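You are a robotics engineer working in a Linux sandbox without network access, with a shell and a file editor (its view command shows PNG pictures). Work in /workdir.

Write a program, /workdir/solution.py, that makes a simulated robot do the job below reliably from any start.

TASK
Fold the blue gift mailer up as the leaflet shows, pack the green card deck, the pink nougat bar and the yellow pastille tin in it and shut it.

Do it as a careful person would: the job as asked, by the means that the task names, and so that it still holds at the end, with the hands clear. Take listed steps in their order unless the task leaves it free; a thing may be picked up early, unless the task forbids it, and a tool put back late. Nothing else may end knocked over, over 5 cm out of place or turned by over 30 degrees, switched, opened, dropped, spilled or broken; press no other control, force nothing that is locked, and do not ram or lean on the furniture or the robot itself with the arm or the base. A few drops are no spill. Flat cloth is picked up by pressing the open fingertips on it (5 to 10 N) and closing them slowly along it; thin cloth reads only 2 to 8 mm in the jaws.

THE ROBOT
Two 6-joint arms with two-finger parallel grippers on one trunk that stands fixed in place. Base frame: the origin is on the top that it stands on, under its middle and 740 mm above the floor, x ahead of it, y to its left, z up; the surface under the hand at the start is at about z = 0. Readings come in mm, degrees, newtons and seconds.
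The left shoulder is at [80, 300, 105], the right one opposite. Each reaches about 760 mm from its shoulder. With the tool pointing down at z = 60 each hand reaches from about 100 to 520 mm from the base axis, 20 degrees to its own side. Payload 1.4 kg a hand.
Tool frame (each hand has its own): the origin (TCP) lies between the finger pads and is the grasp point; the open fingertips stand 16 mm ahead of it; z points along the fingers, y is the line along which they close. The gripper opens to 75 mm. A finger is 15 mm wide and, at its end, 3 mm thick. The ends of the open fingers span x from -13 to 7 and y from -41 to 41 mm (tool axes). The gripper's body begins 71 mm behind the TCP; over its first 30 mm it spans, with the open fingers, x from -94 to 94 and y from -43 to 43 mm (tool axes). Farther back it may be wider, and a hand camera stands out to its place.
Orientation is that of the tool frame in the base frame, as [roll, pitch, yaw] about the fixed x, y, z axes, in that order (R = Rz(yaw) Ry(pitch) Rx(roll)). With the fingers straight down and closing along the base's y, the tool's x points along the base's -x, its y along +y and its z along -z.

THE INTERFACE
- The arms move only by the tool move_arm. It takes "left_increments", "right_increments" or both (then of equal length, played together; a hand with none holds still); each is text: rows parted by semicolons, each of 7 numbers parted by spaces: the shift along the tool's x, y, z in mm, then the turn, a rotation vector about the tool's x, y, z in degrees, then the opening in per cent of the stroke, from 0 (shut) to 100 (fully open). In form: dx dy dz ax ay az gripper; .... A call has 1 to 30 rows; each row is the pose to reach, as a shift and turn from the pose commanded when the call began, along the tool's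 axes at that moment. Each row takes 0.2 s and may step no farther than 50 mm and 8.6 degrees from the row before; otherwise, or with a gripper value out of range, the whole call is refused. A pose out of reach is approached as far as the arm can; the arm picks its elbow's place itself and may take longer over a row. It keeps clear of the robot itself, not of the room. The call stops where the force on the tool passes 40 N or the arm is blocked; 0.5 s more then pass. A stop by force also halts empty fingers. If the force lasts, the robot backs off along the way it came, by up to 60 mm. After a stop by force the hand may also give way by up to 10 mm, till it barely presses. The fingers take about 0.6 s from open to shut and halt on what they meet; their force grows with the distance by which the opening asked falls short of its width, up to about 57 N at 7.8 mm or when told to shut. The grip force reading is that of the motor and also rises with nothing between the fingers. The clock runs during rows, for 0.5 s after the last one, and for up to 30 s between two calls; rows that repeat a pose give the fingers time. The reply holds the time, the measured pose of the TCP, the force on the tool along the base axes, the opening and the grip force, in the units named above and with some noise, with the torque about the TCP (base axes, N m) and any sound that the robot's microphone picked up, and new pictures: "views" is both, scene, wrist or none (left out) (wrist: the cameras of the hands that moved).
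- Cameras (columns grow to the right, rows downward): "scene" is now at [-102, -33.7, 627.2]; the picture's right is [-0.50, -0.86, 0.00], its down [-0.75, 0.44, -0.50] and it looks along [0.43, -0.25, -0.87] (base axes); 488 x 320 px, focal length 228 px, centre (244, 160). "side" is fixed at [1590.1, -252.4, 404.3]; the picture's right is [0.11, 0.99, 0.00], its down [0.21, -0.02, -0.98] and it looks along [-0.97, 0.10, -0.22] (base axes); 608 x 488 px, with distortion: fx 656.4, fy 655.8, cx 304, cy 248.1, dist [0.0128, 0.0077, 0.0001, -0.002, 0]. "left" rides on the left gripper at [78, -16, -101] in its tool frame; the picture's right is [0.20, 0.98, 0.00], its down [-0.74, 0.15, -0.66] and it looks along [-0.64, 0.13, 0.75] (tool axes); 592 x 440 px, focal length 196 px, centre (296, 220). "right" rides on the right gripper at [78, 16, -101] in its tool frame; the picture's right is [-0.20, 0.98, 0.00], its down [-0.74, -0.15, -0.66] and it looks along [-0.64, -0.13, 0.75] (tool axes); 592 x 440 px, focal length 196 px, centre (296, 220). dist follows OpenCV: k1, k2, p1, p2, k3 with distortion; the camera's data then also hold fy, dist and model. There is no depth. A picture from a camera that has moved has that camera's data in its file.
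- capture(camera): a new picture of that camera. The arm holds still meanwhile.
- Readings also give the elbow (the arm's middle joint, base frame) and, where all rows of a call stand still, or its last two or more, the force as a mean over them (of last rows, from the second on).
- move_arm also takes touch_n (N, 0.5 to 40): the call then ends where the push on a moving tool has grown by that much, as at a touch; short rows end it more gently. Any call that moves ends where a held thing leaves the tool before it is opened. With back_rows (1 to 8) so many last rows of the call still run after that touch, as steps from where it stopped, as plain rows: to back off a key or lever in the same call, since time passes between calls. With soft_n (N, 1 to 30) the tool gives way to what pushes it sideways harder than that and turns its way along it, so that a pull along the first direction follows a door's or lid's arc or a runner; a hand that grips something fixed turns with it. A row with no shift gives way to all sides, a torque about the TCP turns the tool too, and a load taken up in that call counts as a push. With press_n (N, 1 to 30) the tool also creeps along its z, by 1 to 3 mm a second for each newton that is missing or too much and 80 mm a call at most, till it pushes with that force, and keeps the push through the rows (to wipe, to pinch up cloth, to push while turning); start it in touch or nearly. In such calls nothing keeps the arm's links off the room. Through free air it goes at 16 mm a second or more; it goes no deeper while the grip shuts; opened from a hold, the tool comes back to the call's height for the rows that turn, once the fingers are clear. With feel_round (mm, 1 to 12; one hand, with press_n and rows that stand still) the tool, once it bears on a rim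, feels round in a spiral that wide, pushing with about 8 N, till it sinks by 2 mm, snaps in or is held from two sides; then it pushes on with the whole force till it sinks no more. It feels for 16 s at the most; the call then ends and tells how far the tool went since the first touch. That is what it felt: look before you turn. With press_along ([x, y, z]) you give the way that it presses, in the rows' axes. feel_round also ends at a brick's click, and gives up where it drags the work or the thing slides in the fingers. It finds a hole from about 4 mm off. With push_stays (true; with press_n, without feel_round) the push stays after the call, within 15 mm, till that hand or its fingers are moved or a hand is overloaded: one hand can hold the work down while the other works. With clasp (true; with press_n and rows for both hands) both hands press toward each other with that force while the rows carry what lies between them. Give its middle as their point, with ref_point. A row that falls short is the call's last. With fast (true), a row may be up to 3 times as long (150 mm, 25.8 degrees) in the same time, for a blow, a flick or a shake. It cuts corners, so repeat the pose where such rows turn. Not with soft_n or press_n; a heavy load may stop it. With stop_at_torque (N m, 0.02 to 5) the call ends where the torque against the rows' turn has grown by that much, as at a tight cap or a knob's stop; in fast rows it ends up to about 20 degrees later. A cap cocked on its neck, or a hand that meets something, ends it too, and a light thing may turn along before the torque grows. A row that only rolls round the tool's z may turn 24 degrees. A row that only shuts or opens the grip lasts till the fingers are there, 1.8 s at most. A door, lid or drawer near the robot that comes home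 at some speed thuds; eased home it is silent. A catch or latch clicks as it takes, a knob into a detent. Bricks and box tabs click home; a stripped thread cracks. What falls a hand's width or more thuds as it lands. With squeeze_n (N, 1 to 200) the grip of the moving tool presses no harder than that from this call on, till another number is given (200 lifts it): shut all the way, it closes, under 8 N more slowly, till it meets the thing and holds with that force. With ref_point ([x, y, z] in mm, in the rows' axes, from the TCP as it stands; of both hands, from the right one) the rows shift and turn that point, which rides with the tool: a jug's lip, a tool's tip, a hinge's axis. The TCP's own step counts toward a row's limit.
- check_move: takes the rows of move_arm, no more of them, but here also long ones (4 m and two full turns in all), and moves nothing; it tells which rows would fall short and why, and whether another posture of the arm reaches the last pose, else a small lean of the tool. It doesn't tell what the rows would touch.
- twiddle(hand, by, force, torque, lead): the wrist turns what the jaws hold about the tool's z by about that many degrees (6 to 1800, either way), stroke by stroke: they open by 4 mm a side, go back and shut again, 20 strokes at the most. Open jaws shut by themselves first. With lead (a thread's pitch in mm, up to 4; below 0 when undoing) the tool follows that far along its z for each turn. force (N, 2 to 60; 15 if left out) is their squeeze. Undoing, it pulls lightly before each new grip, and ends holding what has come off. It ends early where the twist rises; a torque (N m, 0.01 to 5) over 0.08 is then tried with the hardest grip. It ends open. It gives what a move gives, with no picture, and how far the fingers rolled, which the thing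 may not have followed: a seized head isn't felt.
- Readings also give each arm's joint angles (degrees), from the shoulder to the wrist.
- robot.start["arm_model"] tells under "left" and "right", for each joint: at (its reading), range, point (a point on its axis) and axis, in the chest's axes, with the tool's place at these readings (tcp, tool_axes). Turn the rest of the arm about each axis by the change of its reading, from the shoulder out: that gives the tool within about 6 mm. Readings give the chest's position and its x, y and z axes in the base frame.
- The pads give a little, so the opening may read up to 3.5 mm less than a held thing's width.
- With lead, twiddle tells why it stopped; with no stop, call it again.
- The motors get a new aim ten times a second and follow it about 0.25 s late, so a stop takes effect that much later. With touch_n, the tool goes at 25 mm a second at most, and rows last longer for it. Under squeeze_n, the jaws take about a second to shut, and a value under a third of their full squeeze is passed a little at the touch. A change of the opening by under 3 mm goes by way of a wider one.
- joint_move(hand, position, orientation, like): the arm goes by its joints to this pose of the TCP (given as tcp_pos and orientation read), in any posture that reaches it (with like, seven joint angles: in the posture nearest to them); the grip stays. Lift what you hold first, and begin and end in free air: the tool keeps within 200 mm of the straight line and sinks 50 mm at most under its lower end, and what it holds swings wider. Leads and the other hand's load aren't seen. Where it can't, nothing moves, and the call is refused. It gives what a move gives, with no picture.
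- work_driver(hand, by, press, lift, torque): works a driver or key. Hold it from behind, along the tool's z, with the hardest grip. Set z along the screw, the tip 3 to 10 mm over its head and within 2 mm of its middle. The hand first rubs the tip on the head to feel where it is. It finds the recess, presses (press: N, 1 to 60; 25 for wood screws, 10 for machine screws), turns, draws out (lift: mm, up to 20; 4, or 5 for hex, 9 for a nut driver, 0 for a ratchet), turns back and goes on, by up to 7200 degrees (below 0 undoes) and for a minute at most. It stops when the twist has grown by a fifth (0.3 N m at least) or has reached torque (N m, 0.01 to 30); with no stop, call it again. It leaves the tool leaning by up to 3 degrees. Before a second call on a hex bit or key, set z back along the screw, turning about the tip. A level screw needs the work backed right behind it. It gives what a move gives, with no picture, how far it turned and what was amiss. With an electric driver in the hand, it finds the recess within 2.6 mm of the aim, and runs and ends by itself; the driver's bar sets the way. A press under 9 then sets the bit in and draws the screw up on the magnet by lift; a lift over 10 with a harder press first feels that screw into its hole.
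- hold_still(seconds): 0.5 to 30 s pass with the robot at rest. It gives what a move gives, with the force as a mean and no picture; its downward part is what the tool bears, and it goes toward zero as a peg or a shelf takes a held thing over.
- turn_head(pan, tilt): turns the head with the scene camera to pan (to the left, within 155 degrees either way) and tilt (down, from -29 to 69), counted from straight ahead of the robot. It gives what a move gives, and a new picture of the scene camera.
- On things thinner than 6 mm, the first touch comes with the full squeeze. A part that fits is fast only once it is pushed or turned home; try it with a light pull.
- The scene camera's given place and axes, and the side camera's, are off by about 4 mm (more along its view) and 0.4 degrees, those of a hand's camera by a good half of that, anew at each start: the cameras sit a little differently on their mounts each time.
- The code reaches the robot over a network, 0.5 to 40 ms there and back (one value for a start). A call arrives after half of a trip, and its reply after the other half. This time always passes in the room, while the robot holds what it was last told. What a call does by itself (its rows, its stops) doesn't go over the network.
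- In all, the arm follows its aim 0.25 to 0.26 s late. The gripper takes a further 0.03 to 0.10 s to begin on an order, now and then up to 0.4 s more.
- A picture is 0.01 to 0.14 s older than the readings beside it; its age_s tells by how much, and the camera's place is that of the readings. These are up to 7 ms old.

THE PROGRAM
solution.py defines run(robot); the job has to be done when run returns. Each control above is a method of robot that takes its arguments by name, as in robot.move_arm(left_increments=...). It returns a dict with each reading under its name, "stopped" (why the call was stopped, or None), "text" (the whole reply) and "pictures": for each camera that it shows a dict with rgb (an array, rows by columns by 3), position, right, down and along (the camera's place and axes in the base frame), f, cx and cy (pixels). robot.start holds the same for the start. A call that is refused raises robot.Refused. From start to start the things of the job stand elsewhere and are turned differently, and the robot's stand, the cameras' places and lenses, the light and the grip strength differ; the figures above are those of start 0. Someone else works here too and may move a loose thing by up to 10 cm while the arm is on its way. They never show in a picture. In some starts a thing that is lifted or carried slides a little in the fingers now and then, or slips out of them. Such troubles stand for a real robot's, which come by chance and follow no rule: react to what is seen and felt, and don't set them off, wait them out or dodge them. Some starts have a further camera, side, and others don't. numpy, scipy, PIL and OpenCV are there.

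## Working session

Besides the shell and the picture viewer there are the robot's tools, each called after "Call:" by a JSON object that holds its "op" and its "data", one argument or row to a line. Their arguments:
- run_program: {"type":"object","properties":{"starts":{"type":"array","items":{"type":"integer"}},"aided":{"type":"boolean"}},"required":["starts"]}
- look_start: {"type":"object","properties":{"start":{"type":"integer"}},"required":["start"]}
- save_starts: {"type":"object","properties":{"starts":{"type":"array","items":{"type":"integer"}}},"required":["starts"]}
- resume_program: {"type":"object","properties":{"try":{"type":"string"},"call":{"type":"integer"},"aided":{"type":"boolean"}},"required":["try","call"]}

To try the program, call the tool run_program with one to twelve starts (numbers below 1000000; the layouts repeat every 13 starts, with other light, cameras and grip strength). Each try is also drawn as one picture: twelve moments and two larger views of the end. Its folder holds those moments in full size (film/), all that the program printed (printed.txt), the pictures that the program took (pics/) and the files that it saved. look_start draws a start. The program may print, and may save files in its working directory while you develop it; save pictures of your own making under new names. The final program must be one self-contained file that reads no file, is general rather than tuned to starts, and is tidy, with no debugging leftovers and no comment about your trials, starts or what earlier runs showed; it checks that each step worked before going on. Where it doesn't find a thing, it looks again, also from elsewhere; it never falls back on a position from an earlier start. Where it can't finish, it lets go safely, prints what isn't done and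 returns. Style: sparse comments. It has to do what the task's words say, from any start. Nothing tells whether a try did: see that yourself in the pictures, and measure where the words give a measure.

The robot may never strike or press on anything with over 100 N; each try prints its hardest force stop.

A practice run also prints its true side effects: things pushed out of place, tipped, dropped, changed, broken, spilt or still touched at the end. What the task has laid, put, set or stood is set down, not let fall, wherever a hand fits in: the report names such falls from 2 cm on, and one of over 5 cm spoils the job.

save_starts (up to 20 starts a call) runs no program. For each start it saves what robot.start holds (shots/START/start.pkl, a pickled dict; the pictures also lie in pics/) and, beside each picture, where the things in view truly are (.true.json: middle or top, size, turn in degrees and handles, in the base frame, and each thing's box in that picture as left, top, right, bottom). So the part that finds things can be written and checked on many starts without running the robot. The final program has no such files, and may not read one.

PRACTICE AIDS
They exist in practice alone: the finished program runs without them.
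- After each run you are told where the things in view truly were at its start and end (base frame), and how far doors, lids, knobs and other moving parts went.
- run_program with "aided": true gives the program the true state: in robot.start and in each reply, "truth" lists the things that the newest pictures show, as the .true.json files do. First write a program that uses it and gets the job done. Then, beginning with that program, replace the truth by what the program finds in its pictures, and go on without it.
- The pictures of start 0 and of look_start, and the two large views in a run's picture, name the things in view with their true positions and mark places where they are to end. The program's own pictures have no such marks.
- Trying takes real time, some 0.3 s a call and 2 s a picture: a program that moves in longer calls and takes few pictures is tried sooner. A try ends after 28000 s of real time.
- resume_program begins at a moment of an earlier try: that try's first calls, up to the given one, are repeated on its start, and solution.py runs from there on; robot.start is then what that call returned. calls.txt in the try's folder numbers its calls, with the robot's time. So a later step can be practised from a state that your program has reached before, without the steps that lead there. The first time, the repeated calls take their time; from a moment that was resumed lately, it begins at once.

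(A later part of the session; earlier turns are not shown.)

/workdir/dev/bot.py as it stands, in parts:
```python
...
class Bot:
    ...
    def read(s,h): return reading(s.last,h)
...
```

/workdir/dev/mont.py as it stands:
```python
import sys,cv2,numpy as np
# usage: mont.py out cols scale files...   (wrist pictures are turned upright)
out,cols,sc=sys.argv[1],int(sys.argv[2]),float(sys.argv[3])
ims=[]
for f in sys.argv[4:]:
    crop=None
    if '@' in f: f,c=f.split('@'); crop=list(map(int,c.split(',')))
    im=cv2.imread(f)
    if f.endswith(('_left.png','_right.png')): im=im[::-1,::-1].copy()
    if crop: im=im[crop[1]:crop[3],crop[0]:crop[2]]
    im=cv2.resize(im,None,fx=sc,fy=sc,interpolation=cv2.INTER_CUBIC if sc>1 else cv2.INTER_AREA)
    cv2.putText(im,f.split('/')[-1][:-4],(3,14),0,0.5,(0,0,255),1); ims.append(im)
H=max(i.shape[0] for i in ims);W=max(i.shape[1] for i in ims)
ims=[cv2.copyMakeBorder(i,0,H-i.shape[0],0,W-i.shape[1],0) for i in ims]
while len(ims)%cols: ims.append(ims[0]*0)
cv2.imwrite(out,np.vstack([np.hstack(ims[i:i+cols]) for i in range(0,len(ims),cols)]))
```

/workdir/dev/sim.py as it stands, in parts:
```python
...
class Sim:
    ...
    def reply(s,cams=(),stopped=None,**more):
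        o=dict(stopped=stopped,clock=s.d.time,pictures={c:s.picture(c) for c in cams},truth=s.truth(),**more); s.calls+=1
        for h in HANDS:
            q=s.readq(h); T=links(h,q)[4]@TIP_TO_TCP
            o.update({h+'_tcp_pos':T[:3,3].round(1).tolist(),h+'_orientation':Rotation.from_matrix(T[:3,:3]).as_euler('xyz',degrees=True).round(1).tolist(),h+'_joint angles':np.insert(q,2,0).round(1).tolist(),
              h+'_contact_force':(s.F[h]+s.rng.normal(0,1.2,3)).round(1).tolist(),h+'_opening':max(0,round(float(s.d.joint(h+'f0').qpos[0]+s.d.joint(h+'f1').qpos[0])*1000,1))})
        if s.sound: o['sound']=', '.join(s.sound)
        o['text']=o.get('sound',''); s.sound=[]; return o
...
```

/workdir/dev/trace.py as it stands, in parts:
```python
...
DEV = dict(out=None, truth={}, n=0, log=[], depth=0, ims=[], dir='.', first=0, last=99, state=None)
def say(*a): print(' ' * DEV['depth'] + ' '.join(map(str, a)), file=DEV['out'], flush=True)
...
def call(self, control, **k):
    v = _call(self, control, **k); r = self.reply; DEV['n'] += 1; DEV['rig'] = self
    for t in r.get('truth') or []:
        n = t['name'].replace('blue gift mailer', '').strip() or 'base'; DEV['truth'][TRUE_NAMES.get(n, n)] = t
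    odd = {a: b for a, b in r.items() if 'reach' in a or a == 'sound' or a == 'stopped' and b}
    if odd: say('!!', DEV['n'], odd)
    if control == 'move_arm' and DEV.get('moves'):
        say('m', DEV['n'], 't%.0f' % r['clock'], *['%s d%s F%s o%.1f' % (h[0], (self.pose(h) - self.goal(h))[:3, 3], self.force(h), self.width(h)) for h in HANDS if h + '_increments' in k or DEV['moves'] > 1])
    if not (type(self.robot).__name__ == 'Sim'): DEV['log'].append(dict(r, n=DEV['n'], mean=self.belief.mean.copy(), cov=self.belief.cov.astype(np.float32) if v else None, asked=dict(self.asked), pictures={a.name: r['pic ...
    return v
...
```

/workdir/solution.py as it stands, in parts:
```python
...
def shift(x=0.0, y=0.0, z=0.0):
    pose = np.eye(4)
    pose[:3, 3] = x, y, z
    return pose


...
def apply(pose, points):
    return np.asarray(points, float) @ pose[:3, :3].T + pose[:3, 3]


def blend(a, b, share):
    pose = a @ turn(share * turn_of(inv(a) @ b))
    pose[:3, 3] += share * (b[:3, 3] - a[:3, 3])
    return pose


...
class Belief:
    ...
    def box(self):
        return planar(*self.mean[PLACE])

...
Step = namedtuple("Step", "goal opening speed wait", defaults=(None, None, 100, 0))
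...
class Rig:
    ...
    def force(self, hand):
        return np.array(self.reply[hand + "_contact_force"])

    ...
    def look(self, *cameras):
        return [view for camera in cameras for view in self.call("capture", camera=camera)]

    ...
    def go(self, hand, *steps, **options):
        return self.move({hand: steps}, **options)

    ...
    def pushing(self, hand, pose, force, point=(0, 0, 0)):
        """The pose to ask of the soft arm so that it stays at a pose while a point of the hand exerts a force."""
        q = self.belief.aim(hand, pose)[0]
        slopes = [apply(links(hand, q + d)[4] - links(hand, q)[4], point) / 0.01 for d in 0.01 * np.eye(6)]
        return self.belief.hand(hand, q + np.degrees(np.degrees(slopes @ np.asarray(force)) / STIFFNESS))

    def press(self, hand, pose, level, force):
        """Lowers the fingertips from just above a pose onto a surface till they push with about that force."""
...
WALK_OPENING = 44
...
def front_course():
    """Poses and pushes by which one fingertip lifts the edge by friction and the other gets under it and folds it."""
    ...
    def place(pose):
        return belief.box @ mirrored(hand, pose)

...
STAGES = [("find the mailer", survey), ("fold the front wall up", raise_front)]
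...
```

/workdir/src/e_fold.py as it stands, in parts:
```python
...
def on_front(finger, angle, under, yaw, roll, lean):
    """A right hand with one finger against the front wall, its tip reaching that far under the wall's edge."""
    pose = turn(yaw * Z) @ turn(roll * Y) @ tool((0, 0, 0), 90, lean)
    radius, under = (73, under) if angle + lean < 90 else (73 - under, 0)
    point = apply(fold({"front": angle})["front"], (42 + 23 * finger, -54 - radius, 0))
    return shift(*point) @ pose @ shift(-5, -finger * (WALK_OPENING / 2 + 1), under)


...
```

Call:
{"op": "run_program", "data": {
  "starts": [3,12],
  "aided": true
}}

```text
start 3: the program ran to its end; ended at 168 s after 96 calls; force stops 0; side effects: gift box is still touched; picture: runs/018_start3/film.png
truly, at the start (base frame, mm): blue gift mailer middle [184.0, 52.0, 2.0], turned -112.0 degrees; green card deck middle [422.0, 190.0, 8.0], turned 55.0 degrees; blue gift mailer inside top [188.0, 50.0, 3.0], turned -112.0 degrees; pink nougat bar middle [229.0, -412.0, 8.0], turned 85.0 degrees; yellow pastille tin middle [254.0, -214.0, 8.0], turned 125.0 degrees; mailer leaflet middle [428.0, -342.0, 133.0], turned -94.0 degrees; blue gift mailer left inner wall middle [262.0, 246.0, 2.0], turned to 0.0 degrees (shut 90.0, open 0.0); blue gift mailer left wall top middle [248.0, 209.0, 2.0], turned to 0.0 degrees (shut 90.0, open 0.0); blue gift mailer right lid wing middle [309.0, -116.0, 2.0], turned to 0.0 degrees (shut 90.0, open 0.0); blue gift mailer left back ear middle [309.0, 124.0, 2.0], turned to 0.0 degrees (shut 90.0, open 0.0); blue gift mailer left outer wall middle [233.0, 172.0, 2.0], turned to -0.0 degrees (shut 90.0, open 0.0); blue gift mailer left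 lid wing middle [391.0, 86.0, 2.0], turned to 0.0 degrees (shut 90.0, open 0.0); blue gift mailer right back ear middle [224.0, -87.0, 2.0], turned to 0.0 degrees (shut 90.0, open 0.0); blue gift mailer right inner wall middle [106.0, -142.0, 2.0], turned to 0.0 degrees (shut 90.0, open 0.0); blue gift mailer right wall top middle [121.0, -106.0, 2.0], turned to 0.0 degrees (shut 90.0, open 0.0); blue gift mailer left front ear middle [144.0, 191.0, 2.0], turned to -0.0 degrees (shut 90.0, open 0.0)
truly, at the end (base frame, mm): blue gift mailer middle [259.0, 108.0, 2.0], turned -101.0 degrees; green card deck middle [464.0, 367.0, 8.0], turned 0.0 degrees; blue gift mailer inside top [263.0, 107.0, 3.0], turned -101.0 degrees; pink nougat bar middle [229.0, -412.0, 8.0], turned 85.0 degrees; yellow pastille tin middle [254.0, -251.0, 8.0], turned 0.0 degrees; blue gift mailer back wall middle [348.0, 91.0, 2.0], turned to 0.0 degrees (shut 90.0, open 0.0); blue gift mailer front wall middle [170.0, 124.0, 2.0], turned to 0.7 degrees (shut 90.0, open 0.0); blue gift mailer left back ear middle [368.0, 203.0, 2.0], turned to 0.2 degrees (shut 90.0, open 0.0); blue gift mailer right front ear middle [151.0, 12.0, 2.0], turned to 0.2 degrees (shut 90.0, open 0.0); blue gift mailer left outer wall middle [283.0, 235.0, 2.0], turned to 0.0 degrees (shut 90.0, open 0.0); blue gift mailer lid middle [436.0, 75.0, 2.0], turned to -0.0 degrees (shut 90.0, open 0.0); blue gift mailer right back ear middle [326.0, -21.0, 2.0], turned to 0.2 degrees (shut 90.0, open 0.0); blue gift mailer left wall top middle [290.0, 275.0, 2.0], turned to 0.3 degrees (shut 90.0, open 0.0); blue gift mailer left front ear middle [192.0, 236.0, 2.0], turned to 0.0 degrees (shut 90.0, open 0.0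); blue gift mailer left lid wing middle [455.0, 182.0, 2.0], turned to 0.1 degrees (shut 90.0, open 0.0); blue gift mailer right outer wall middle [235.0, -20.0, 2.0], turned to 0.1 degrees (shut 90.0, open 0.0)
truly, parts that move: blue gift mailer left inner wall turns from 90 (shut) to 0 (open) degrees: 0 at the start, 0 to 0 on the way, -0 at the end; blue gift mailer left wall top turns from 90 (shut) to 0 (open) degrees: 0 at the start, 0 to 0.4 on the way, 0.3 at the end; blue gift mailer right lid wing turns from 90 (shut) to 0 (open) degrees: 0 at the start, -0.1 to 0 on the way, -0 at the end; blue gift mailer left back ear turns from 90 (shut) to 0 (open) degrees: 0 at the start, 0 to 0.2 on the way, 0.2 at the end; blue gift mailer left outer wall turns from 90 (shut) to 0 (open) degrees: -0 at the start, -0 to -0 on the way, 0 at the end; blue gift mailer left lid wing turns from 90 (shut) to 0 (open) degrees: 0 at the start, 0 to 0.1 on the way, 0.1 at the end; blue gift mailer right back ear turns from 90 (shut) to 0 (open) degrees: 0 at the start, 0 to 0.2 on the way, 0.2 at the end; blue gift mailer right inner wall turns from 90 (shut) to 0 (open) degrees: 0 at the start, 0 to 0 on the way, 0 at the end
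failed

start 12: the program ran to its end; ended at 80 s after 38 calls; force stops 0; side effects: none; picture: runs/018_start12/film.png
truly, at the start (base frame, mm): blue gift mailer middle [407.0, -212.0, 2.0], turned 111.0 degrees; green card deck middle [445.0, -538.0, 8.0], turned -100.0 degrees; blue gift mailer inside top [403.0, -213.0, 3.0], turned 111.0 degrees; pink nougat bar middle [96.0, -104.0, 8.0], turned -167.0 degrees; yellow pastille tin middle [235.0, 76.0, 8.0], turned 101.0 degrees; blue gift mailer left back ear middle [365.0, -350.0, 2.0], turned to 0.0 degrees (shut 90.0, open 0.0); blue gift mailer left outer wall middle [454.0, -333.0, 2.0], turned to -0.0 degrees (shut 90.0, open 0.0); blue gift mailer back wall middle [322.0, -245.0, 2.0], turned to -0.0 degrees (shut 90.0, open 0.0); blue gift mailer left wall top middle [468.0, -370.0, 2.0], turned to 0.0 degrees (shut 90.0, open 0.0); blue gift mailer left front ear middle [531.0, -286.0, 2.0], turned to -0.0 degrees (shut 90.0, open 0.0); blue gift mailer left inner wall middle [482.0, -407.0, 2.0], turned to 0.0 degrees (shut 90.0, open 0.0); blue gift mailer left lid wing middle [279.0, -378.0, 2.0], turned to 0.0 degrees (shut 90.0, open 0.0); blue gift mailer front wall middle [491.0, -179.0, 2.0], turned to -0.0 degrees (shut 90.0, open 0.0); blue gift mailer lid middle [239.0, -277.0, 2.0], turned to -0.0 degrees (shut 90.0, open 0.0); blue gift mailer right back ear middle [282.0, -138.0, 2.0], turned to 0.0 degrees (shut 90.0, open 0.0); blue gift mailer right outer wall middle [360.0, -91.0, 2.0], turned to -0.0 degrees (shut 90.0, open 0.0)
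truly, at the end (base frame, mm): blue gift mailer middle [407.0, -212.0, 2.0], turned 111.0 degrees; green card deck middle [445.0, -538.0, 8.0], turned -100.0 degrees; blue gift mailer inside top [403.0, -213.0, 3.0], turned 111.0 degrees; pink nougat bar middle [22.0, 112.0, 8.0], turned -180.0 degrees; yellow pastille tin middle [14.0, 179.0, 8.0], turned -1.0 degrees; blue gift mailer left lid wing middle [279.0, -378.0, 2.0], turned to 0.0 degrees (shut 90.0, open 0.0); blue gift mailer lid middle [239.0, -277.0, 2.0], turned to -0.0 degrees (shut 90.0, open 0.0); blue gift mailer tuck flap middle [160.0, -308.0, 2.0], turned to -0.0 degrees (shut 90.0, open 0.0); blue gift mailer left back ear middle [365.0, -350.0, 2.0], turned to 0.0 degrees (shut 90.0, open 0.0); blue gift mailer back wall middle [322.0, -245.0, 2.0], turned to -0.0 degrees (shut 90.0, open 0.0); blue gift mailer right lid wing middle [201.0, -175.0, 2.0], turned to 0.0 degrees (shut 90.0, open 0.0); blue gift mailer left outer wall middle [454.0, -333.0, 2.0], turned to -0.0 degrees (shut 90.0, open 0.0); blue gift mailer left wall top middle [468.0, -370.0, 2.0], turned to 0.0 degrees (shut 90.0, open 0.0); blue gift mailer left inner wall middle [482.0, -407.0, 2.0], turned to 0.0 degrees (shut 90.0, open 0.0); blue gift mailer right back ear middle [282.0, -138.0, 2.0], turned to 0.0 degrees (shut 90.0, open 0.0); mailer leaflet middle [-169.0, -98.0, 133.0], turned 136.0 degrees
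truly, parts that move: blue gift mailer left back ear turns from 90 (shut) to 0 (open) degrees: 0 at the start, 0 to 0 on the way, 0 at the end; blue gift mailer left outer wall turns from 90 (shut) to 0 (open) degrees: -0 at the start, -0 to -0 on the way, -0 at the end; blue gift mailer back wall turns from 90 (shut) to 0 (open) degrees: -0 at the start, -0 to -0 on the way, -0 at the end; blue gift mailer left wall top turns from 90 (shut) to 0 (open) degrees: 0 at the start, 0 to 0 on the way, 0 at the end; blue gift mailer left front ear turns from 90 (shut) to 0 (open) degrees: -0 at the start, -0 to -0 on the way, -0 at the end; blue gift mailer left inner wall turns from 90 (shut) to 0 (open) degrees: 0 at the start, 0 to 0 on the way, 0 at the end; blue gift mailer left lid wing turns from 90 (shut) to 0 (open) degrees: 0 at the start, 0 to 0 on the way, 0 at the end; blue gift mailer front wall turns from 90 (shut) to 0 (open) degrees: -0 at the start, -0 to -0 on the way, -0 at the end
failed
```

```bash
cd /workdir && sed -n '/set_down right/,$p' runs/018_start3/out.txt | cut -c1-150 | tail -n +6; tail -5 runs/018_start12/out.txt | cut -c1-250
```

```text
 m 36 t88 l d[-0.7  0.2  1. ] F[0.2 0.8 1. ] o0.0
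 m 37 t93 r d[-0.4  0.4 -0.3] F[-2.2 -2.2 -0.4] o0.0
 fit 39 lr 0.98 box [ 185.7   53.3 -111.2] err [1.7 1.3 0.8] z2 t0
 m 40 t94 l d[-1.  -0.1  1.4] F[ 0.9 -1.3  8.1] o0.0
 m 41 t95 l d[-0.8 -0.3  4. ] F[-0.6 -0.6 18.5] o0.0
 m 42 t96 l d[-1.  -0.5  1.6] F[-0.4  1.3  6.3] o0.0
 m 43 t97 r d[-0.5 -0.3  3.6] F[1.3 0.9 9.7] o0.0
 m 44 t98 r d[-0.2 -0.4  2.6] F[0.6 0.7 8.4] o0.0
 m 45 t104 l d[1.2 9.1 1.9] F[ 0.8  4.1 11.1] o0.0 r d[ 7.2 19.4  6.3] F[-1.3  4.1  8.6] o0.0
 m 46 t106 l d[ 0.3  1.1 -0.3] F[-1.   1.1 -0.5] o0.0 r d[-0.5  2.  -0.6] F[-0.8  0.2 -1.4] o0.0
 fit 49 slr 0.99 box [ 257.3  112.9 -102.3] err [1.3 2.9 0.7] z2 t0
> fold_front right call 49 t106
 m 50 t110 r d[-0.1 -0.4 -0.4] F[ 1.4 -1.1  0.5] o0.0
 m 51 t111 l d[-0.7 -0.   0.6] F[ 0.7 -0.2  0.9] o0.0
 fit 53 ls 0.99 box [ 256.3  112.  -102.4] err [0.3 2.  0.6] z2 t0
 m 54 t112 l d[-0.8  0.3  0.9] F[ 0.7 -0.7  0.6] o0.0
 m 55 t114 l d[-2.  -4.3  6.2] F[2.7 2.  7.1] o0.0
 m 56 t115 l d[ -3.8 -13.   12.9] F[ 1.4  0.2 14.5] o0.0
 m 57 t121 r d[ 0.8 -0.2  0. ] F[-0.8 -3.  -0.3] o43.8
 fit 58 r 0.95 box [ 255.8  112.4 -102.5] err [-0.2  2.4  0.5] z2 t0
 m 59 t122 r d[-0.1 -0.   1.1] F[-0.3 -0.2 -0.2] o43.8
 m 60 t123 r d[ 2.8 -0.1  5.9] F[-2.   1.7 11.3] o43.8
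 m 61 t124 r d[ 0.1 -0.1  2.1] F[-0.7  2.8  5.3] o43.8
 m 62 t128 r d[-0.2 -0.5  0.4] F[-0.3 -3.3 -0.3] o43.8
 > gauge front (0,40) right call 62 t128
  fit 63 r 0.98 box [ 256.1  112.5 -102. ] err [-0.9  3.5 -0. ] z2 t0
 < gauge -0.5
 m 64 t130 r d[ 0.5 -0.3  0.5] F[-0.3  0.8  0.6] o43.8
 m 65 t131 r d[-0.4 -0.3 -1. ] F[ 0.2  1.7 -0.1] o43.8
 fit 66 r 0.95 box [ 256.2  112.  -101.9] err [-0.8  3.   0.1] z2 t0
 m 67 t132 r d[-0.9 -0.7  0.8] F[0.  1.6 0.3] o43.8
 m 68 t132 r d[ 1.4 -1.   5.6] F[-0.8  1.9  9.3] o43.8
 m 69 t133 r d[-1.5 -0.6  2.1] F[ 1.6 -3.4  0.1] o43.8
 m 70 t138 r d[-1.5 -0.4  0.1] F[ 0.2 -1.9  0.7] o43.8
 > gauge front (0,40) right call 70 t138
  fit 71 r 0.97 box [ 255.9  112.6 -101.5] err [-1.1  3.6  0.5] z2 t0
 < gauge -0.7
 m 72 t139 r d[-0.6 -0.4  1.4] F[-0.1  2.5  0.8] o43.8
 m 73 t140 r d[-0.4 -1.  -0.4] F[ 0.2 -3.4 -0.7] o43.8
 fit 74 r 0.95 box [ 256.6  111.8 -101.5] err [-0.4  2.8  0.5] z2 t0
 m 75 t141 r d[-0.1 -1.2  1.3] F[0.2 0.5 0.7] o43.8
 m 76 t142 r d[1.6 0.1 5.4] F[-1.4  1.8  9.4] o43.8
 m 77 t143 r d[-0.4  0.2  2.2] F[-0.7 -3.3  1.3] o43.8
 m 78 t147 r d[-0.3 -1.3  0.1] F[-0.1 -1.9 -0.1] o43.8
 > gauge front (0,40) right call 78 t147
  fit 79 r 0.97 box [ 256.3  112.1 -101. ] err [-1.7  4.1  0. ] z2 t0
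 < gauge -0.6
 m 80 t149 r d[-0.4 -0.5 -0.6] F[-0.2 -2.  -1.1] o43.8
 m 81 t150 r d[-0.7 -1.2 -0.7] F[-1.7  3.8  0.1] o43.8
 fit 82 r 0.95 box [ 257.3  111.5 -101. ] err [-0.7  3.5  0. ] z2 t0
 m 83 t151 r d[-1.4 -0.2  1.3] F[-0.2 -0.2  1.3] o43.8
 m 84 t152 r d[0.7 0.1 5.2] F[-0.8  1.7  9.1] o43.8
 m 85 t152 r d[-1.9 -0.9  1.3] F[-0.7  1.5  3.6] o43.8
 m 86 t157 r d[-0.7 -0.1  0.3] F[-0.1  1.8  0.9] o43.8
 > gauge front (0,40) right call 86 t157
  fit 87 r 0.97 box [ 258.2  111.1 -100.8] err [0.2 3.1 0.2] z2 t0
 < gauge -0.6
 m 88 t158 r d[-0.2  0.2  0.2] F[-0.2 -2.7 -0.3] o43.8
 m 89 t159 r d[ 0.6  0.5 -0.4] F[-0.3  0.2  0.9] o43.8
 fit 90 r 0.95 box [ 258.1  110.9 -100.6] err [0.1 2.9 0.4] z2 t0
 m 91 t160 r d[ 0.2 -0.6  1.7] F[-0.3  0.2  0.3] o43.8
 m 92 t161 r d[ 1.6 -0.5  4.9] F[-1.3 -1.9  6.7] o43.8
 m 93 t162 r d[-1.  -0.8  1.5] F[-0.9 -1.5  1.4] o43.8
 m 94 t166 r d[-0.6 -1.3  0.4] F[-1.  -1.7 -0.2] o43.8
 > gauge front (0,40) right call 94 t166
  fit 95 r 0.97 box [ 258.8  110.8 -100.3] err [-0.2  2.8  0.7] z2 t0
 < gauge 0.0
 m 96 t168 r d[-0.2  0.3  1. ] F[ 0.  -0.3 -0.5] o43.8
FAILED ['run:1354', 'raise_front:1276', 'fold_front:1256'] Trouble('no finger got under the front wall')
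end box [ 258.8  110.8 -100.3] err [-0.2  2.8  0.7] z2 t0 {'deck': ([464.0, 367.0, 8.0], 0.0, 0), 'bar': ([229.0, -412.0, 8.0], 85.0, 0), 'tin': ([254
  m 37 t78 l d[ -9.4 -13.3   2.7] F[-5.2 -4.4 16.8] o49.4
  !! 38 {'left hand out of reach, approached as far as the arm can': "row 1 (row 1: the arm can't take that pose from this posture; short by 0.0 mm and 4.0 degrees)"}
  m 38 t80 l d[-12.8 -17.9 -47.1] F[ 0.   0.9 -0.3] o66.4
FAILED ['run:1354', 'raise_front:1275', 'slide:1153', 'clear_area:1096', 'set_aside:1084', 'set_down:1046', 'go:765', 'move:761'] Trouble('a move ended early: out of reach')
end box [ 409.5 -212.3  111.4] err [ 2.5 -0.3  0.4] z2 t0 {'deck': ([445.0, -538.0, 8.0], -100.0, 0), 'bar': ([22.0, 112.0, 8.0], -180.0, 0), 'tin': ([14.0, 179.0, 8.0], -1.0, 0)} ['[-77.   0. 302.   0.]', '[ 0.  0. 25.  0.]', '[ 60. 300.  70.   0.]'
```

```bash
cd /workdir && rm -f tmp/a.png; python dev/mont.py tmp/a.png 2 1 runs/018_start3/ov_058_r.jpg runs/018_start3/ov_063_r.jpg runs/018_start3/film/09*.png runs/018_start12/film/11*.png; tail -12 runs/018_start12/out.txt | head -7 | cut -c1-150
```

```text
 < set_down True
 > pick yellow pastille tin (left) call 32 t65
  m 33 t68 l d[-1.2  1.7  1.1] F[-2.6  1.5 -0.5] o75.0
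  m 35 t73 l d[-0.1 -0.1 -0.4] F[-0.3  0.6 -2.1] o49.2
 < pick (left,[0. 0. 4. 0.])
 > set_down left [ 20. 190.   4.   0.] 50 16 call 35 t73
  m 36 t77 l d[ -2.4 -18.    2.5] F[ 0.2 -3.6  2.8] o49.2
```

View /workdir/tmp/a.png

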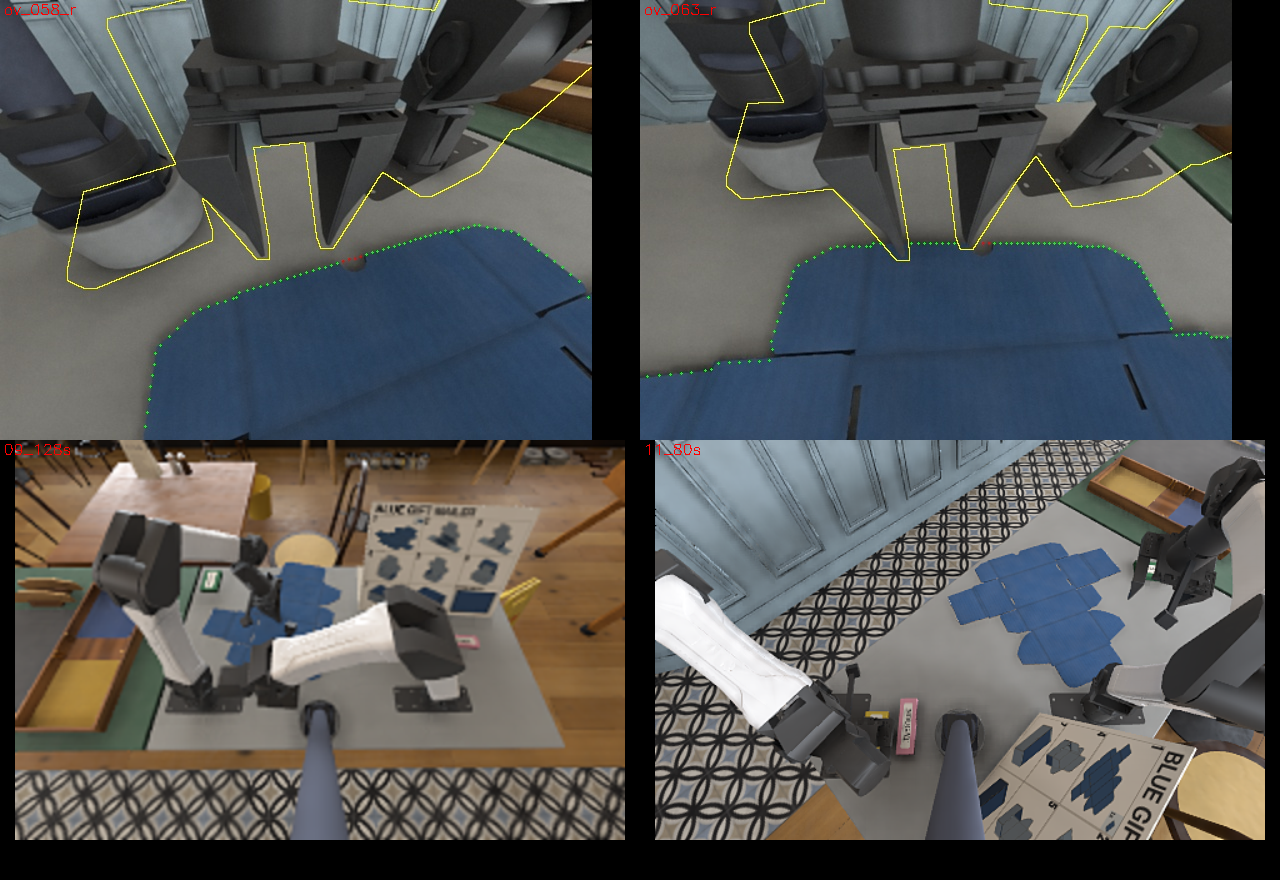

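```bash
cd /workdir && sed -n '1,3p;56,60p' runs/018_start3/calls.txt | cut -c1-110; cat > mk <<'E'
#!/usr/bin/env python
"""mk [final | first last [rundir]] [at=call] [x=extra.py] [moves=1]"""
import sys,glob,pickle
a=[x for x in sys.argv[1:] if '=' not in x]; kw=dict(x.split('=') for x in sys.argv[1:] if '=' in x)
s=''.join(open(f).read() for f in sorted(glob.glob('/workdir/src/*.py')))
if a!=['final']:
    s+=(open(kw['x']).read() if 'x' in kw else '')+open('/workdir/dev/trace.py').read()+f"DEV.update(first={a[0]},last={a[1]},moves={kw.get('moves',0)})\n"
    if a[2:]:
        d=f'/workdir/runs/{a[2]}'
        if 'at' in kw:
            n=int(kw['at']); st=max((x for x in(pickle.load(open(f,'rb')) for f in glob.glob(d+'/state*.pkl')) if x['n']<=n),key=lambda x:x['n'])
            for r in pickle.load(open(d+'/log.pkl','rb')):
                if r['n']>n: break
                st['belief']['mean']=r['mean']; st.update(n=r['n'],asked=r['asked'],openings=r.get('openings') or {h:r[h+'_opening'] for h in('left','right')},**r.get('more',{}))
                if r['cov'] is not None: st['belief']['cov']=r['cov'].astype(float)
        else: st=pickle.load(open(f'{d}/state{a[0]}.pkl','rb'))
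        s+=f"DEV['state']={pickle.dumps(st)!r}\n"; print('resume at call',st['n'])
open('/workdir/solution.py','w').write(s)
E
sed -i 's/asked=dict(self.asked), pictures/asked=dict(self.asked), openings=dict(self.openings), more=dict(items=dict(self.items), loads=dict(self.loads), packed=list(self.packed)), pictures/' dev/trace.py
sed -i "s/cov=self.belief.cov.astype(np.float32) if v else None/cov=self.belief.cov.copy() if v else None/" dev/trace.py
cat > dev/p1.py <<'E'


def exp(rig):
    hand='right'; belief=rig.belief; place=lambda p: belief.box@p
    landing,walk,arc=front_course()
    def rep(tag):
        v,=rig.look(hand); P=inv(belief.box)@rig.pose(hand); o=WALK_OPENING/2+1
        say(tag,'tips',*apply(P,[(5,-o,0),(5,o,0)])+[0,127,0],'F',rig.force(hand)@belief.box[:3,:3],'ang',DEV['truth']['front']['now'])
        cv2.imwrite(f'g{DEV["n"]}.png',v.rgb[::-1,::-1,::-1][190:310,200:400])
    rig.go(hand, Step(shift(z=5) @ place(landing), speed=60)); rig.press(hand, place(landing), 0, 0); rep('land')
    prev=None
    for i,(pose,push) in enumerate(walk[:3]):
        for s in((1,) if prev is None else (.25,.5,.75,1)):
            p=pose if prev is None else blend(prev,pose,s)
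            rig.go(hand,Step(rig.pushing(hand, place(p), push * belief.box[:3, 1]), speed=25)); rep((i,s))
        prev=pose
STAGES[:]=[('exp',exp)]
E
./mk 0 0 018_start3 at=58 x=dev/p1.py
```

```text
1 2.4 s move_arm
2 3.1 s joint_move
3 3.8 s joint_move
56 114.7 s move_arm
57 121.0 s move_arm
58 121.1 s capture
59 122.0 s move_arm
60 123.0 s move_arm
resume at call 58
```

Call:
{"op": "resume_program", "data": {
  "try": "018_start3",
  "call": 58,
  "aided": true
}}

```text
start 3: the program ran to its end; ended at 131 s after 22 calls; force stops 0; side effects: gift box is still touched; gift box front is still touched; picture: runs/019_start3/film.png
truly, at the start (base frame, mm): blue gift mailer middle [184.0, 52.0, 2.0], turned -112.0 degrees; green card deck middle [422.0, 190.0, 8.0], turned 55.0 degrees; blue gift mailer inside top [188.0, 50.0, 3.0], turned -112.0 degrees; pink nougat bar middle [229.0, -412.0, 8.0], turned 85.0 degrees; yellow pastille tin middle [254.0, -214.0, 8.0], turned 125.0 degrees; mailer leaflet middle [428.0, -342.0, 133.0], turned -94.0 degrees; blue gift mailer left inner wall middle [262.0, 246.0, 2.0], turned to 0.0 degrees (shut 90.0, open 0.0); blue gift mailer left wall top middle [248.0, 209.0, 2.0], turned to 0.0 degrees (shut 90.0, open 0.0); blue gift mailer right lid wing middle [309.0, -116.0, 2.0], turned to 0.0 degrees (shut 90.0, open 0.0); blue gift mailer left back ear middle [309.0, 124.0, 2.0], turned to 0.0 degrees (shut 90.0, open 0.0); blue gift mailer left outer wall middle [233.0, 172.0, 2.0], turned to -0.0 degrees (shut 90.0, open 0.0); blue gift mailer left lid wing middle [391.0, 86.0, 2.0], turned to 0.0 degrees (shut 90.0, open 0.0); blue gift mailer right back ear middle [224.0, -87.0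, 2.0], turned to 0.0 degrees (shut 90.0, open 0.0); blue gift mailer right inner wall middle [106.0, -142.0, 2.0], turned to 0.0 degrees (shut 90.0, open 0.0); blue gift mailer right wall top middle [121.0, -106.0, 2.0], turned to 0.0 degrees (shut 90.0, open 0.0); blue gift mailer left front ear middle [144.0, 191.0, 2.0], turned to -0.0 degrees (shut 90.0, open 0.0)
truly, at the end (base frame, mm): blue gift mailer middle [256.0, 110.0, 2.0], turned -103.0 degrees; green card deck middle [464.0, 367.0, 8.0], turned 0.0 degrees; blue gift mailer inside top [260.0, 109.0, 3.0], turned -103.0 degrees; pink nougat bar middle [229.0, -412.0, 8.0], turned 85.0 degrees; yellow pastille tin middle [254.0, -251.0, 8.0], turned 0.0 degrees; blue gift mailer back wall middle [345.0, 90.0, 2.0], turned to 0.0 degrees (shut 90.0, open 0.0); blue gift mailer front wall middle [168.0, 129.0, 2.0], turned to -0.0 degrees (shut 90.0, open 0.0); blue gift mailer right front ear middle [144.0, 18.0, 2.0], turned to 0.1 degrees (shut 90.0, open 0.0); blue gift mailer left back ear middle [368.0, 201.0, 2.0], turned to 0.2 degrees (shut 90.0, open 0.0); blue gift mailer left outer wall middle [285.0, 237.0, 2.0], turned to 0.1 degrees (shut 90.0, open 0.0); blue gift mailer lid middle [431.0, 70.0, 2.0], turned to -0.0 degrees (shut 90.0, open 0.0); blue gift mailer right back ear middle [318.0, -21.0, 2.0], turned to 0.2 degrees (shut 90.0, open 0.0); blue gift mailer left wall top middle [293.0, 275.0, 2.0], turned to 0.4 degrees (shut 90.0, open 0.0); blue gift mailer left front ear middle [194.0, 240.0, 2.0], turned to 0.0 degrees (shut 90.0, open 0.0); blue gift mailer right outer wall middle [228.0, -17.0, 2.0], turned to 0.1 degrees (shut 90.0, open 0.0); blue gift mailer left lid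 wing middle [454.0, 177.0, 2.0], turned to 0.1 degrees (shut 90.0, open 0.0)
truly, parts that move: blue gift mailer left inner wall turns from 90 (shut) to 0 (open) degrees: 0 at the start, 0 to 0 on the way, -0 at the end; blue gift mailer left wall top turns from 90 (shut) to 0 (open) degrees: 0 at the start, 0 to 0.4 on the way, 0.4 at the end; blue gift mailer right lid wing turns from 90 (shut) to 0 (open) degrees: 0 at the start, -0.1 to 0 on the way, -0 at the end; blue gift mailer left back ear turns from 90 (shut) to 0 (open) degrees: 0 at the start, 0 to 0.2 on the way, 0.2 at the end; blue gift mailer left outer wall turns from 90 (shut) to 0 (open) degrees: -0 at the start, -0 to 0.1 on the way, 0.1 at the end; blue gift mailer left lid wing turns from 90 (shut) to 0 (open) degrees: 0 at the start, 0 to 0.1 on the way, 0.1 at the end; blue gift mailer right back ear turns from 90 (shut) to 0 (open) degrees: 0 at the start, 0 to 0.2 on the way, 0.2 at the end; blue gift mailer right inner wall turns from 90 (shut) to 0 (open) degrees: 0 at the start, 0 to 0 on the way, 0 at the end
[ WARN:0@145.173] global loadsave.cpp:1063 imwrite_ Unsupported depth image for selected encoder is fallbacked to CV_8U.
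```

```bash
cd /workdir && cut -c1-150 runs/019_start3/out.txt; rm -f tmp/a.png; python dev/mont.py tmp/a.png 3 2 $(ls runs/019_start3/g*.png | head -6)
```

```text
== 0 exp
land tips [19.7 -4.   1.9] [65.5 -8.1  3.5] F [3.7 0.1 2. ] ang 0.1
(0, 1) tips [18.7  0.1  2.1] [64.5 -3.6  3.7] F [ 3.4 -6.7  2.3] ang 0.0
(1, 0.25) tips [18.6 -0.2  2.1] [64.4 -3.9  2.9] F [-1.4 -6.5  2.8] ang 0.0
(1, 0.5) tips [18.6 -0.2  2.6] [64.4 -4.   2.9] F [-1.6 -6.1  0.7] ang 0.0
(1, 0.75) tips [18.1 -0.3  4.6] [63.9 -4.   3.9] F [-2.2 -4.6  0.2] ang 1.0
(1, 1) tips [18.7 -0.4  5.5] [64.5 -4.2  3.9] F [-3.  -5.5 -1.1] ang 2.5
(2, 0.25) tips [17.9 -0.1  8.9] [63.5 -3.8  4.4] F [-3.6 -5.2 -1.3] ang 4.2
(2, 0.5) tips [18.   3.7 11.7] [63.3 -0.4  4.3] F [-2.2 -3.2  0.7] ang 0.8
(2, 0.75) tips [18.8  3.9 13.7] [63.5 -0.5  3.7] F [-1.6 -4.4  0.2] ang 0.3
(2, 1) tips [18.7  4.5 16.2] [62.7 -0.3  3.5] F [-1.8 -4.4  0.2] ang -0.0
== done 0 call 80 t131 cpu0
ALL DONE
end box [ 256.3  112.7 -102.4] err [0.3 2.7 0.6] z2 t0 {'deck': ([464.0, 367.0, 8.0], 0.0, 0), 'bar': ([229.0, -412.0, 8.0], 85.0, 0), 'tin': ([254.0,
```

View /workdir/tmp/a.png

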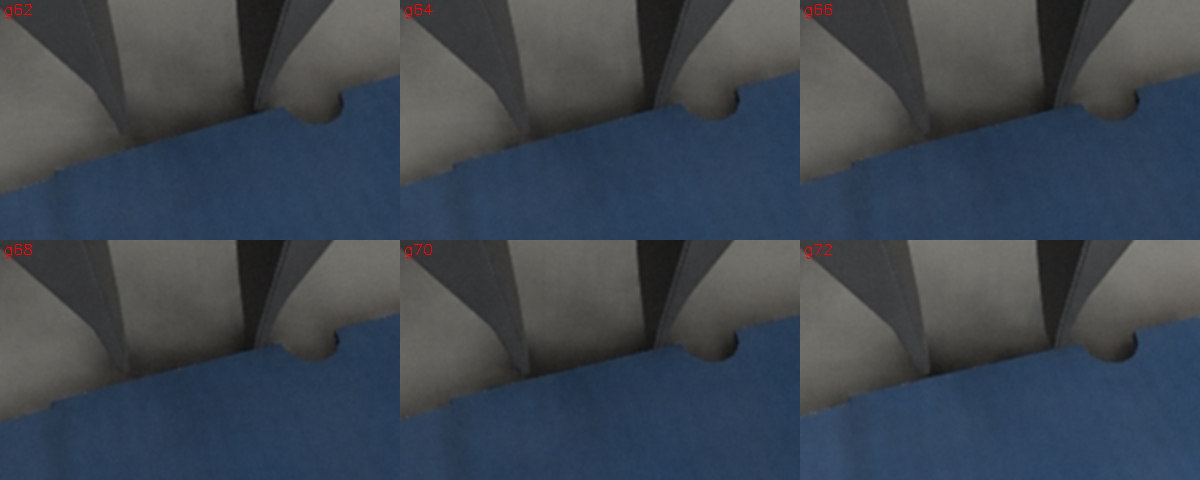

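```bash
cd /workdir && cat > dev/p1.py <<'E'


def exp(rig):
    hand='right'; belief=rig.belief; place=lambda p: belief.box@p
    def rep(tag):
        v,=rig.look(hand); P=inv(belief.box)@rig.pose(hand); o=WALK_OPENING/2+1
        say(tag,'tips',*apply(P,[(5,-o,0),(5,o,0)])+[0,127,0],'F',rig.force(hand)@belief.box[:3,:3],'ang',DEV['truth']['front']['now'],'t%.1f'%rig.reply['clock'])
    landing=shift(y=-3)@on_front(-1,0,0,-3,-1.5,0)
    rig.go(hand, Step(shift(z=5) @ place(landing), speed=60)); rig.press(hand, place(landing), 0, 0)
    for dz,push,ang in((0,7,6),(-2,7,6),(2,7,6),(0,11,6),(-2,11,7),(0,7,8),(0,4,6)):
        S=lambda p,sp=120,w=0: Step(rig.pushing(hand,place(shift(z=dz)@p),push*belief.box[:3,1]),speed=sp,wait=w)
        rig.go(hand,Step(place(shift(0,-4,6)@landing),wait=.4),Step(place(shift(z=dz)@landing),speed=30),S(on_front(-1,0,0,-3,-1.5,0),30))
        P=inv(belief.box)@rig.pose(hand); say('  touch',apply(P,[5,-23,0])+[0,127,0],rig.force(hand)@belief.box[:3,:3],'t%.1f'%rig.reply['clock'])
        rig.go(hand,S(on_front(-1,ang,0,-3,6.5,0),250),S(on_front(1,ang,6,5,6.5,1),250)); rep((dz,push,ang))
STAGES[:]=[('exp',exp)]
E
./mk 0 0 018_start3 at=58 x=dev/p1.py
```

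```text
resume at call 58
```

Call:
{"op": "resume_program", "data": {
  "try": "018_start3",
  "call": 58,
  "aided": true
}}

```text
start 3: the program ran to its end; ended at 150 s after 24 calls; force stops 0; side effects: gift box is still touched; gift box front is still touched; picture: runs/020_start3/film.png
truly, at the start (base frame, mm): blue gift mailer middle [184.0, 52.0, 2.0], turned -112.0 degrees; green card deck middle [422.0, 190.0, 8.0], turned 55.0 degrees; blue gift mailer inside top [188.0, 50.0, 3.0], turned -112.0 degrees; pink nougat bar middle [229.0, -412.0, 8.0], turned 85.0 degrees; yellow pastille tin middle [254.0, -214.0, 8.0], turned 125.0 degrees; mailer leaflet middle [428.0, -342.0, 133.0], turned -94.0 degrees; blue gift mailer left inner wall middle [262.0, 246.0, 2.0], turned to 0.0 degrees (shut 90.0, open 0.0); blue gift mailer left wall top middle [248.0, 209.0, 2.0], turned to 0.0 degrees (shut 90.0, open 0.0); blue gift mailer right lid wing middle [309.0, -116.0, 2.0], turned to 0.0 degrees (shut 90.0, open 0.0); blue gift mailer left back ear middle [309.0, 124.0, 2.0], turned to 0.0 degrees (shut 90.0, open 0.0); blue gift mailer left outer wall middle [233.0, 172.0, 2.0], turned to -0.0 degrees (shut 90.0, open 0.0); blue gift mailer left lid wing middle [391.0, 86.0, 2.0], turned to 0.0 degrees (shut 90.0, open 0.0); blue gift mailer right back ear middle [224.0, -87.0, 2.0], turned to 0.0 degrees (shut 90.0, open 0.0); blue gift mailer right inner wall middle [106.0, -142.0, 2.0], turned to 0.0 degrees (shut 90.0, open 0.0); blue gift mailer right wall top middle [121.0, -106.0, 2.0], turned to 0.0 degrees (shut 90.0, open 0.0); blue gift mailer left front ear middle [144.0, 191.0, 2.0], turned to -0.0 degrees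 (shut 90.0, open 0.0)
truly, at the end (base frame, mm): blue gift mailer middle [260.0, 108.0, 2.0], turned -101.0 degrees; green card deck middle [464.0, 367.0, 8.0], turned 0.0 degrees; blue gift mailer inside top [264.0, 107.0, 3.0], turned -101.0 degrees; pink nougat bar middle [229.0, -412.0, 8.0], turned 85.0 degrees; yellow pastille tin middle [254.0, -251.0, 8.0], turned 0.0 degrees; blue gift mailer back wall middle [349.0, 91.0, 2.0], turned to 0.0 degrees (shut 90.0, open 0.0); blue gift mailer front wall middle [171.0, 125.0, 2.0], turned to 1.3 degrees (shut 90.0, open 0.0); blue gift mailer right front ear middle [151.0, 13.0, 2.0], turned to 0.1 degrees (shut 90.0, open 0.0); blue gift mailer left back ear middle [369.0, 203.0, 2.0], turned to 0.2 degrees (shut 90.0, open 0.0); blue gift mailer left outer wall middle [284.0, 236.0, 2.0], turned to 0.1 degrees (shut 90.0, open 0.0); blue gift mailer lid middle [436.0, 74.0, 2.0], turned to -0.0 degrees (shut 90.0, open 0.0); blue gift mailer right back ear middle [326.0, -21.0, 2.0], turned to 0.3 degrees (shut 90.0, open 0.0); blue gift mailer left wall top middle [292.0, 275.0, 2.0], turned to 0.3 degrees (shut 90.0, open 0.0); blue gift mailer left front ear middle [194.0, 236.0, 2.0], turned to 0.0 degrees (shut 90.0, open 0.0); blue gift mailer left lid wing middle [456.0, 182.0, 2.0], turned to 0.2 degrees (shut 90.0, open 0.0); blue gift mailer right outer wall middle [236.0, -20.0, 2.0], turned to 0.1 degrees (shut 90.0, open 0.0)
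truly, parts that move: blue gift mailer left inner wall turns from 90 (shut) to 0 (open) degrees: 0 at the start, 0 to 0 on the way, 0 at the end; blue gift mailer left wall top turns from 90 (shut) to 0 (open) degrees: 0 at the start, 0 to 0.4 on the way, 0.3 at the end; blue gift mailer right lid wing turns from 90 (shut) to 0 (open) degrees: 0 at the start, 0 to 0 on the way, 0 at the end; blue gift mailer left back ear turns from 90 (shut) to 0 (open) degrees: 0 at the start, 0 to 0.2 on the way, 0.2 at the end; blue gift mailer left outer wall turns from 90 (shut) to 0 (open) degrees: -0 at the start, -0 to 0.2 on the way, 0.1 at the end; blue gift mailer left lid wing turns from 90 (shut) to 0 (open) degrees: 0 at the start, 0 to 0.2 on the way, 0.2 at the end; blue gift mailer right back ear turns from 90 (shut) to 0 (open) degrees: 0 at the start, 0 to 0.3 on the way, 0.3 at the end; blue gift mailer right inner wall turns from 90 (shut) to 0 (open) degrees: 0 at the start, 0 to 0 on the way, 0 at the end
```

```bash
cd /workdir && cut -c1-150 runs/020_start3/out.txt
```

```text
== 0 exp
  touch [18.4 -0.1  1.7] [ 0.7 -6.4  4.9] t126.0
(0, 7, 6) tips [17.1 -3.3  7.9] [62.7 -0.3  2.1] F [-2.3 -6.   4.4] ang 1.6 t127.0
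  touch [17.4  0.4  1.9] [ 1.6 -6.6  6.1] t129.7
(-2, 7, 6) tips [17.  -3.   7.5] [62.6 -0.1  1.7] F [ 0.2 -5.2  4.2] ang 1.4 t130.7
  touch [18.   0.5  2.6] [ 0.3 -6.1  2. ] t133.2
(2, 7, 6) tips [17.3 -2.4  9. ] [62.8  0.7  3.6] F [-2.4 -4.7  0.7] ang 1.2 t134.2
  touch [17.7  2.9  2.3] [ 0.7 -9.6  4.2] t137.2
(0, 11, 6) tips [17.2  1.6  8.1] [62.8  4.1  2.4] F [ 2.7 -6.1  0.7] ang 1.9 t138.1
  touch [16.8  5.4  2.2] [-0.7 -9.5  5.9] t141.3
(-2, 11, 7) tips [16.9  3.9  8. ] [62.5  6.5  2.3] F [-2.1 -6.5  3.2] ang 1.7 t142.2
  touch [17.   4.8  2.6] [-0.6 -4.6  3.9] t145.2
(0, 7, 8) tips [16.9  2.7 10.4] [62.5  6.   5. ] F [-2.1 -3.1 -0.7] ang 1.1 t146.1
  touch [18.   4.   2.7] [ 0.8 -3.   2.6] t148.7
(0, 4, 6) tips [17.6  1.8  8.3] [63.1  5.1  3. ] F [-2.8 -2.2  2.8] ang 1.3 t149.8
== done 0 call 82 t150 cpu1
ALL DONE
end box [ 256.3  112.5 -102.4] err [-3.7  4.5 -1.4] z2 t0 {'deck': ([464.0, 367.0, 8.0], 0.0, 0), 'bar': ([229.0, -412.0, 8.0], 85.0, 0), 'tin': ([254
```

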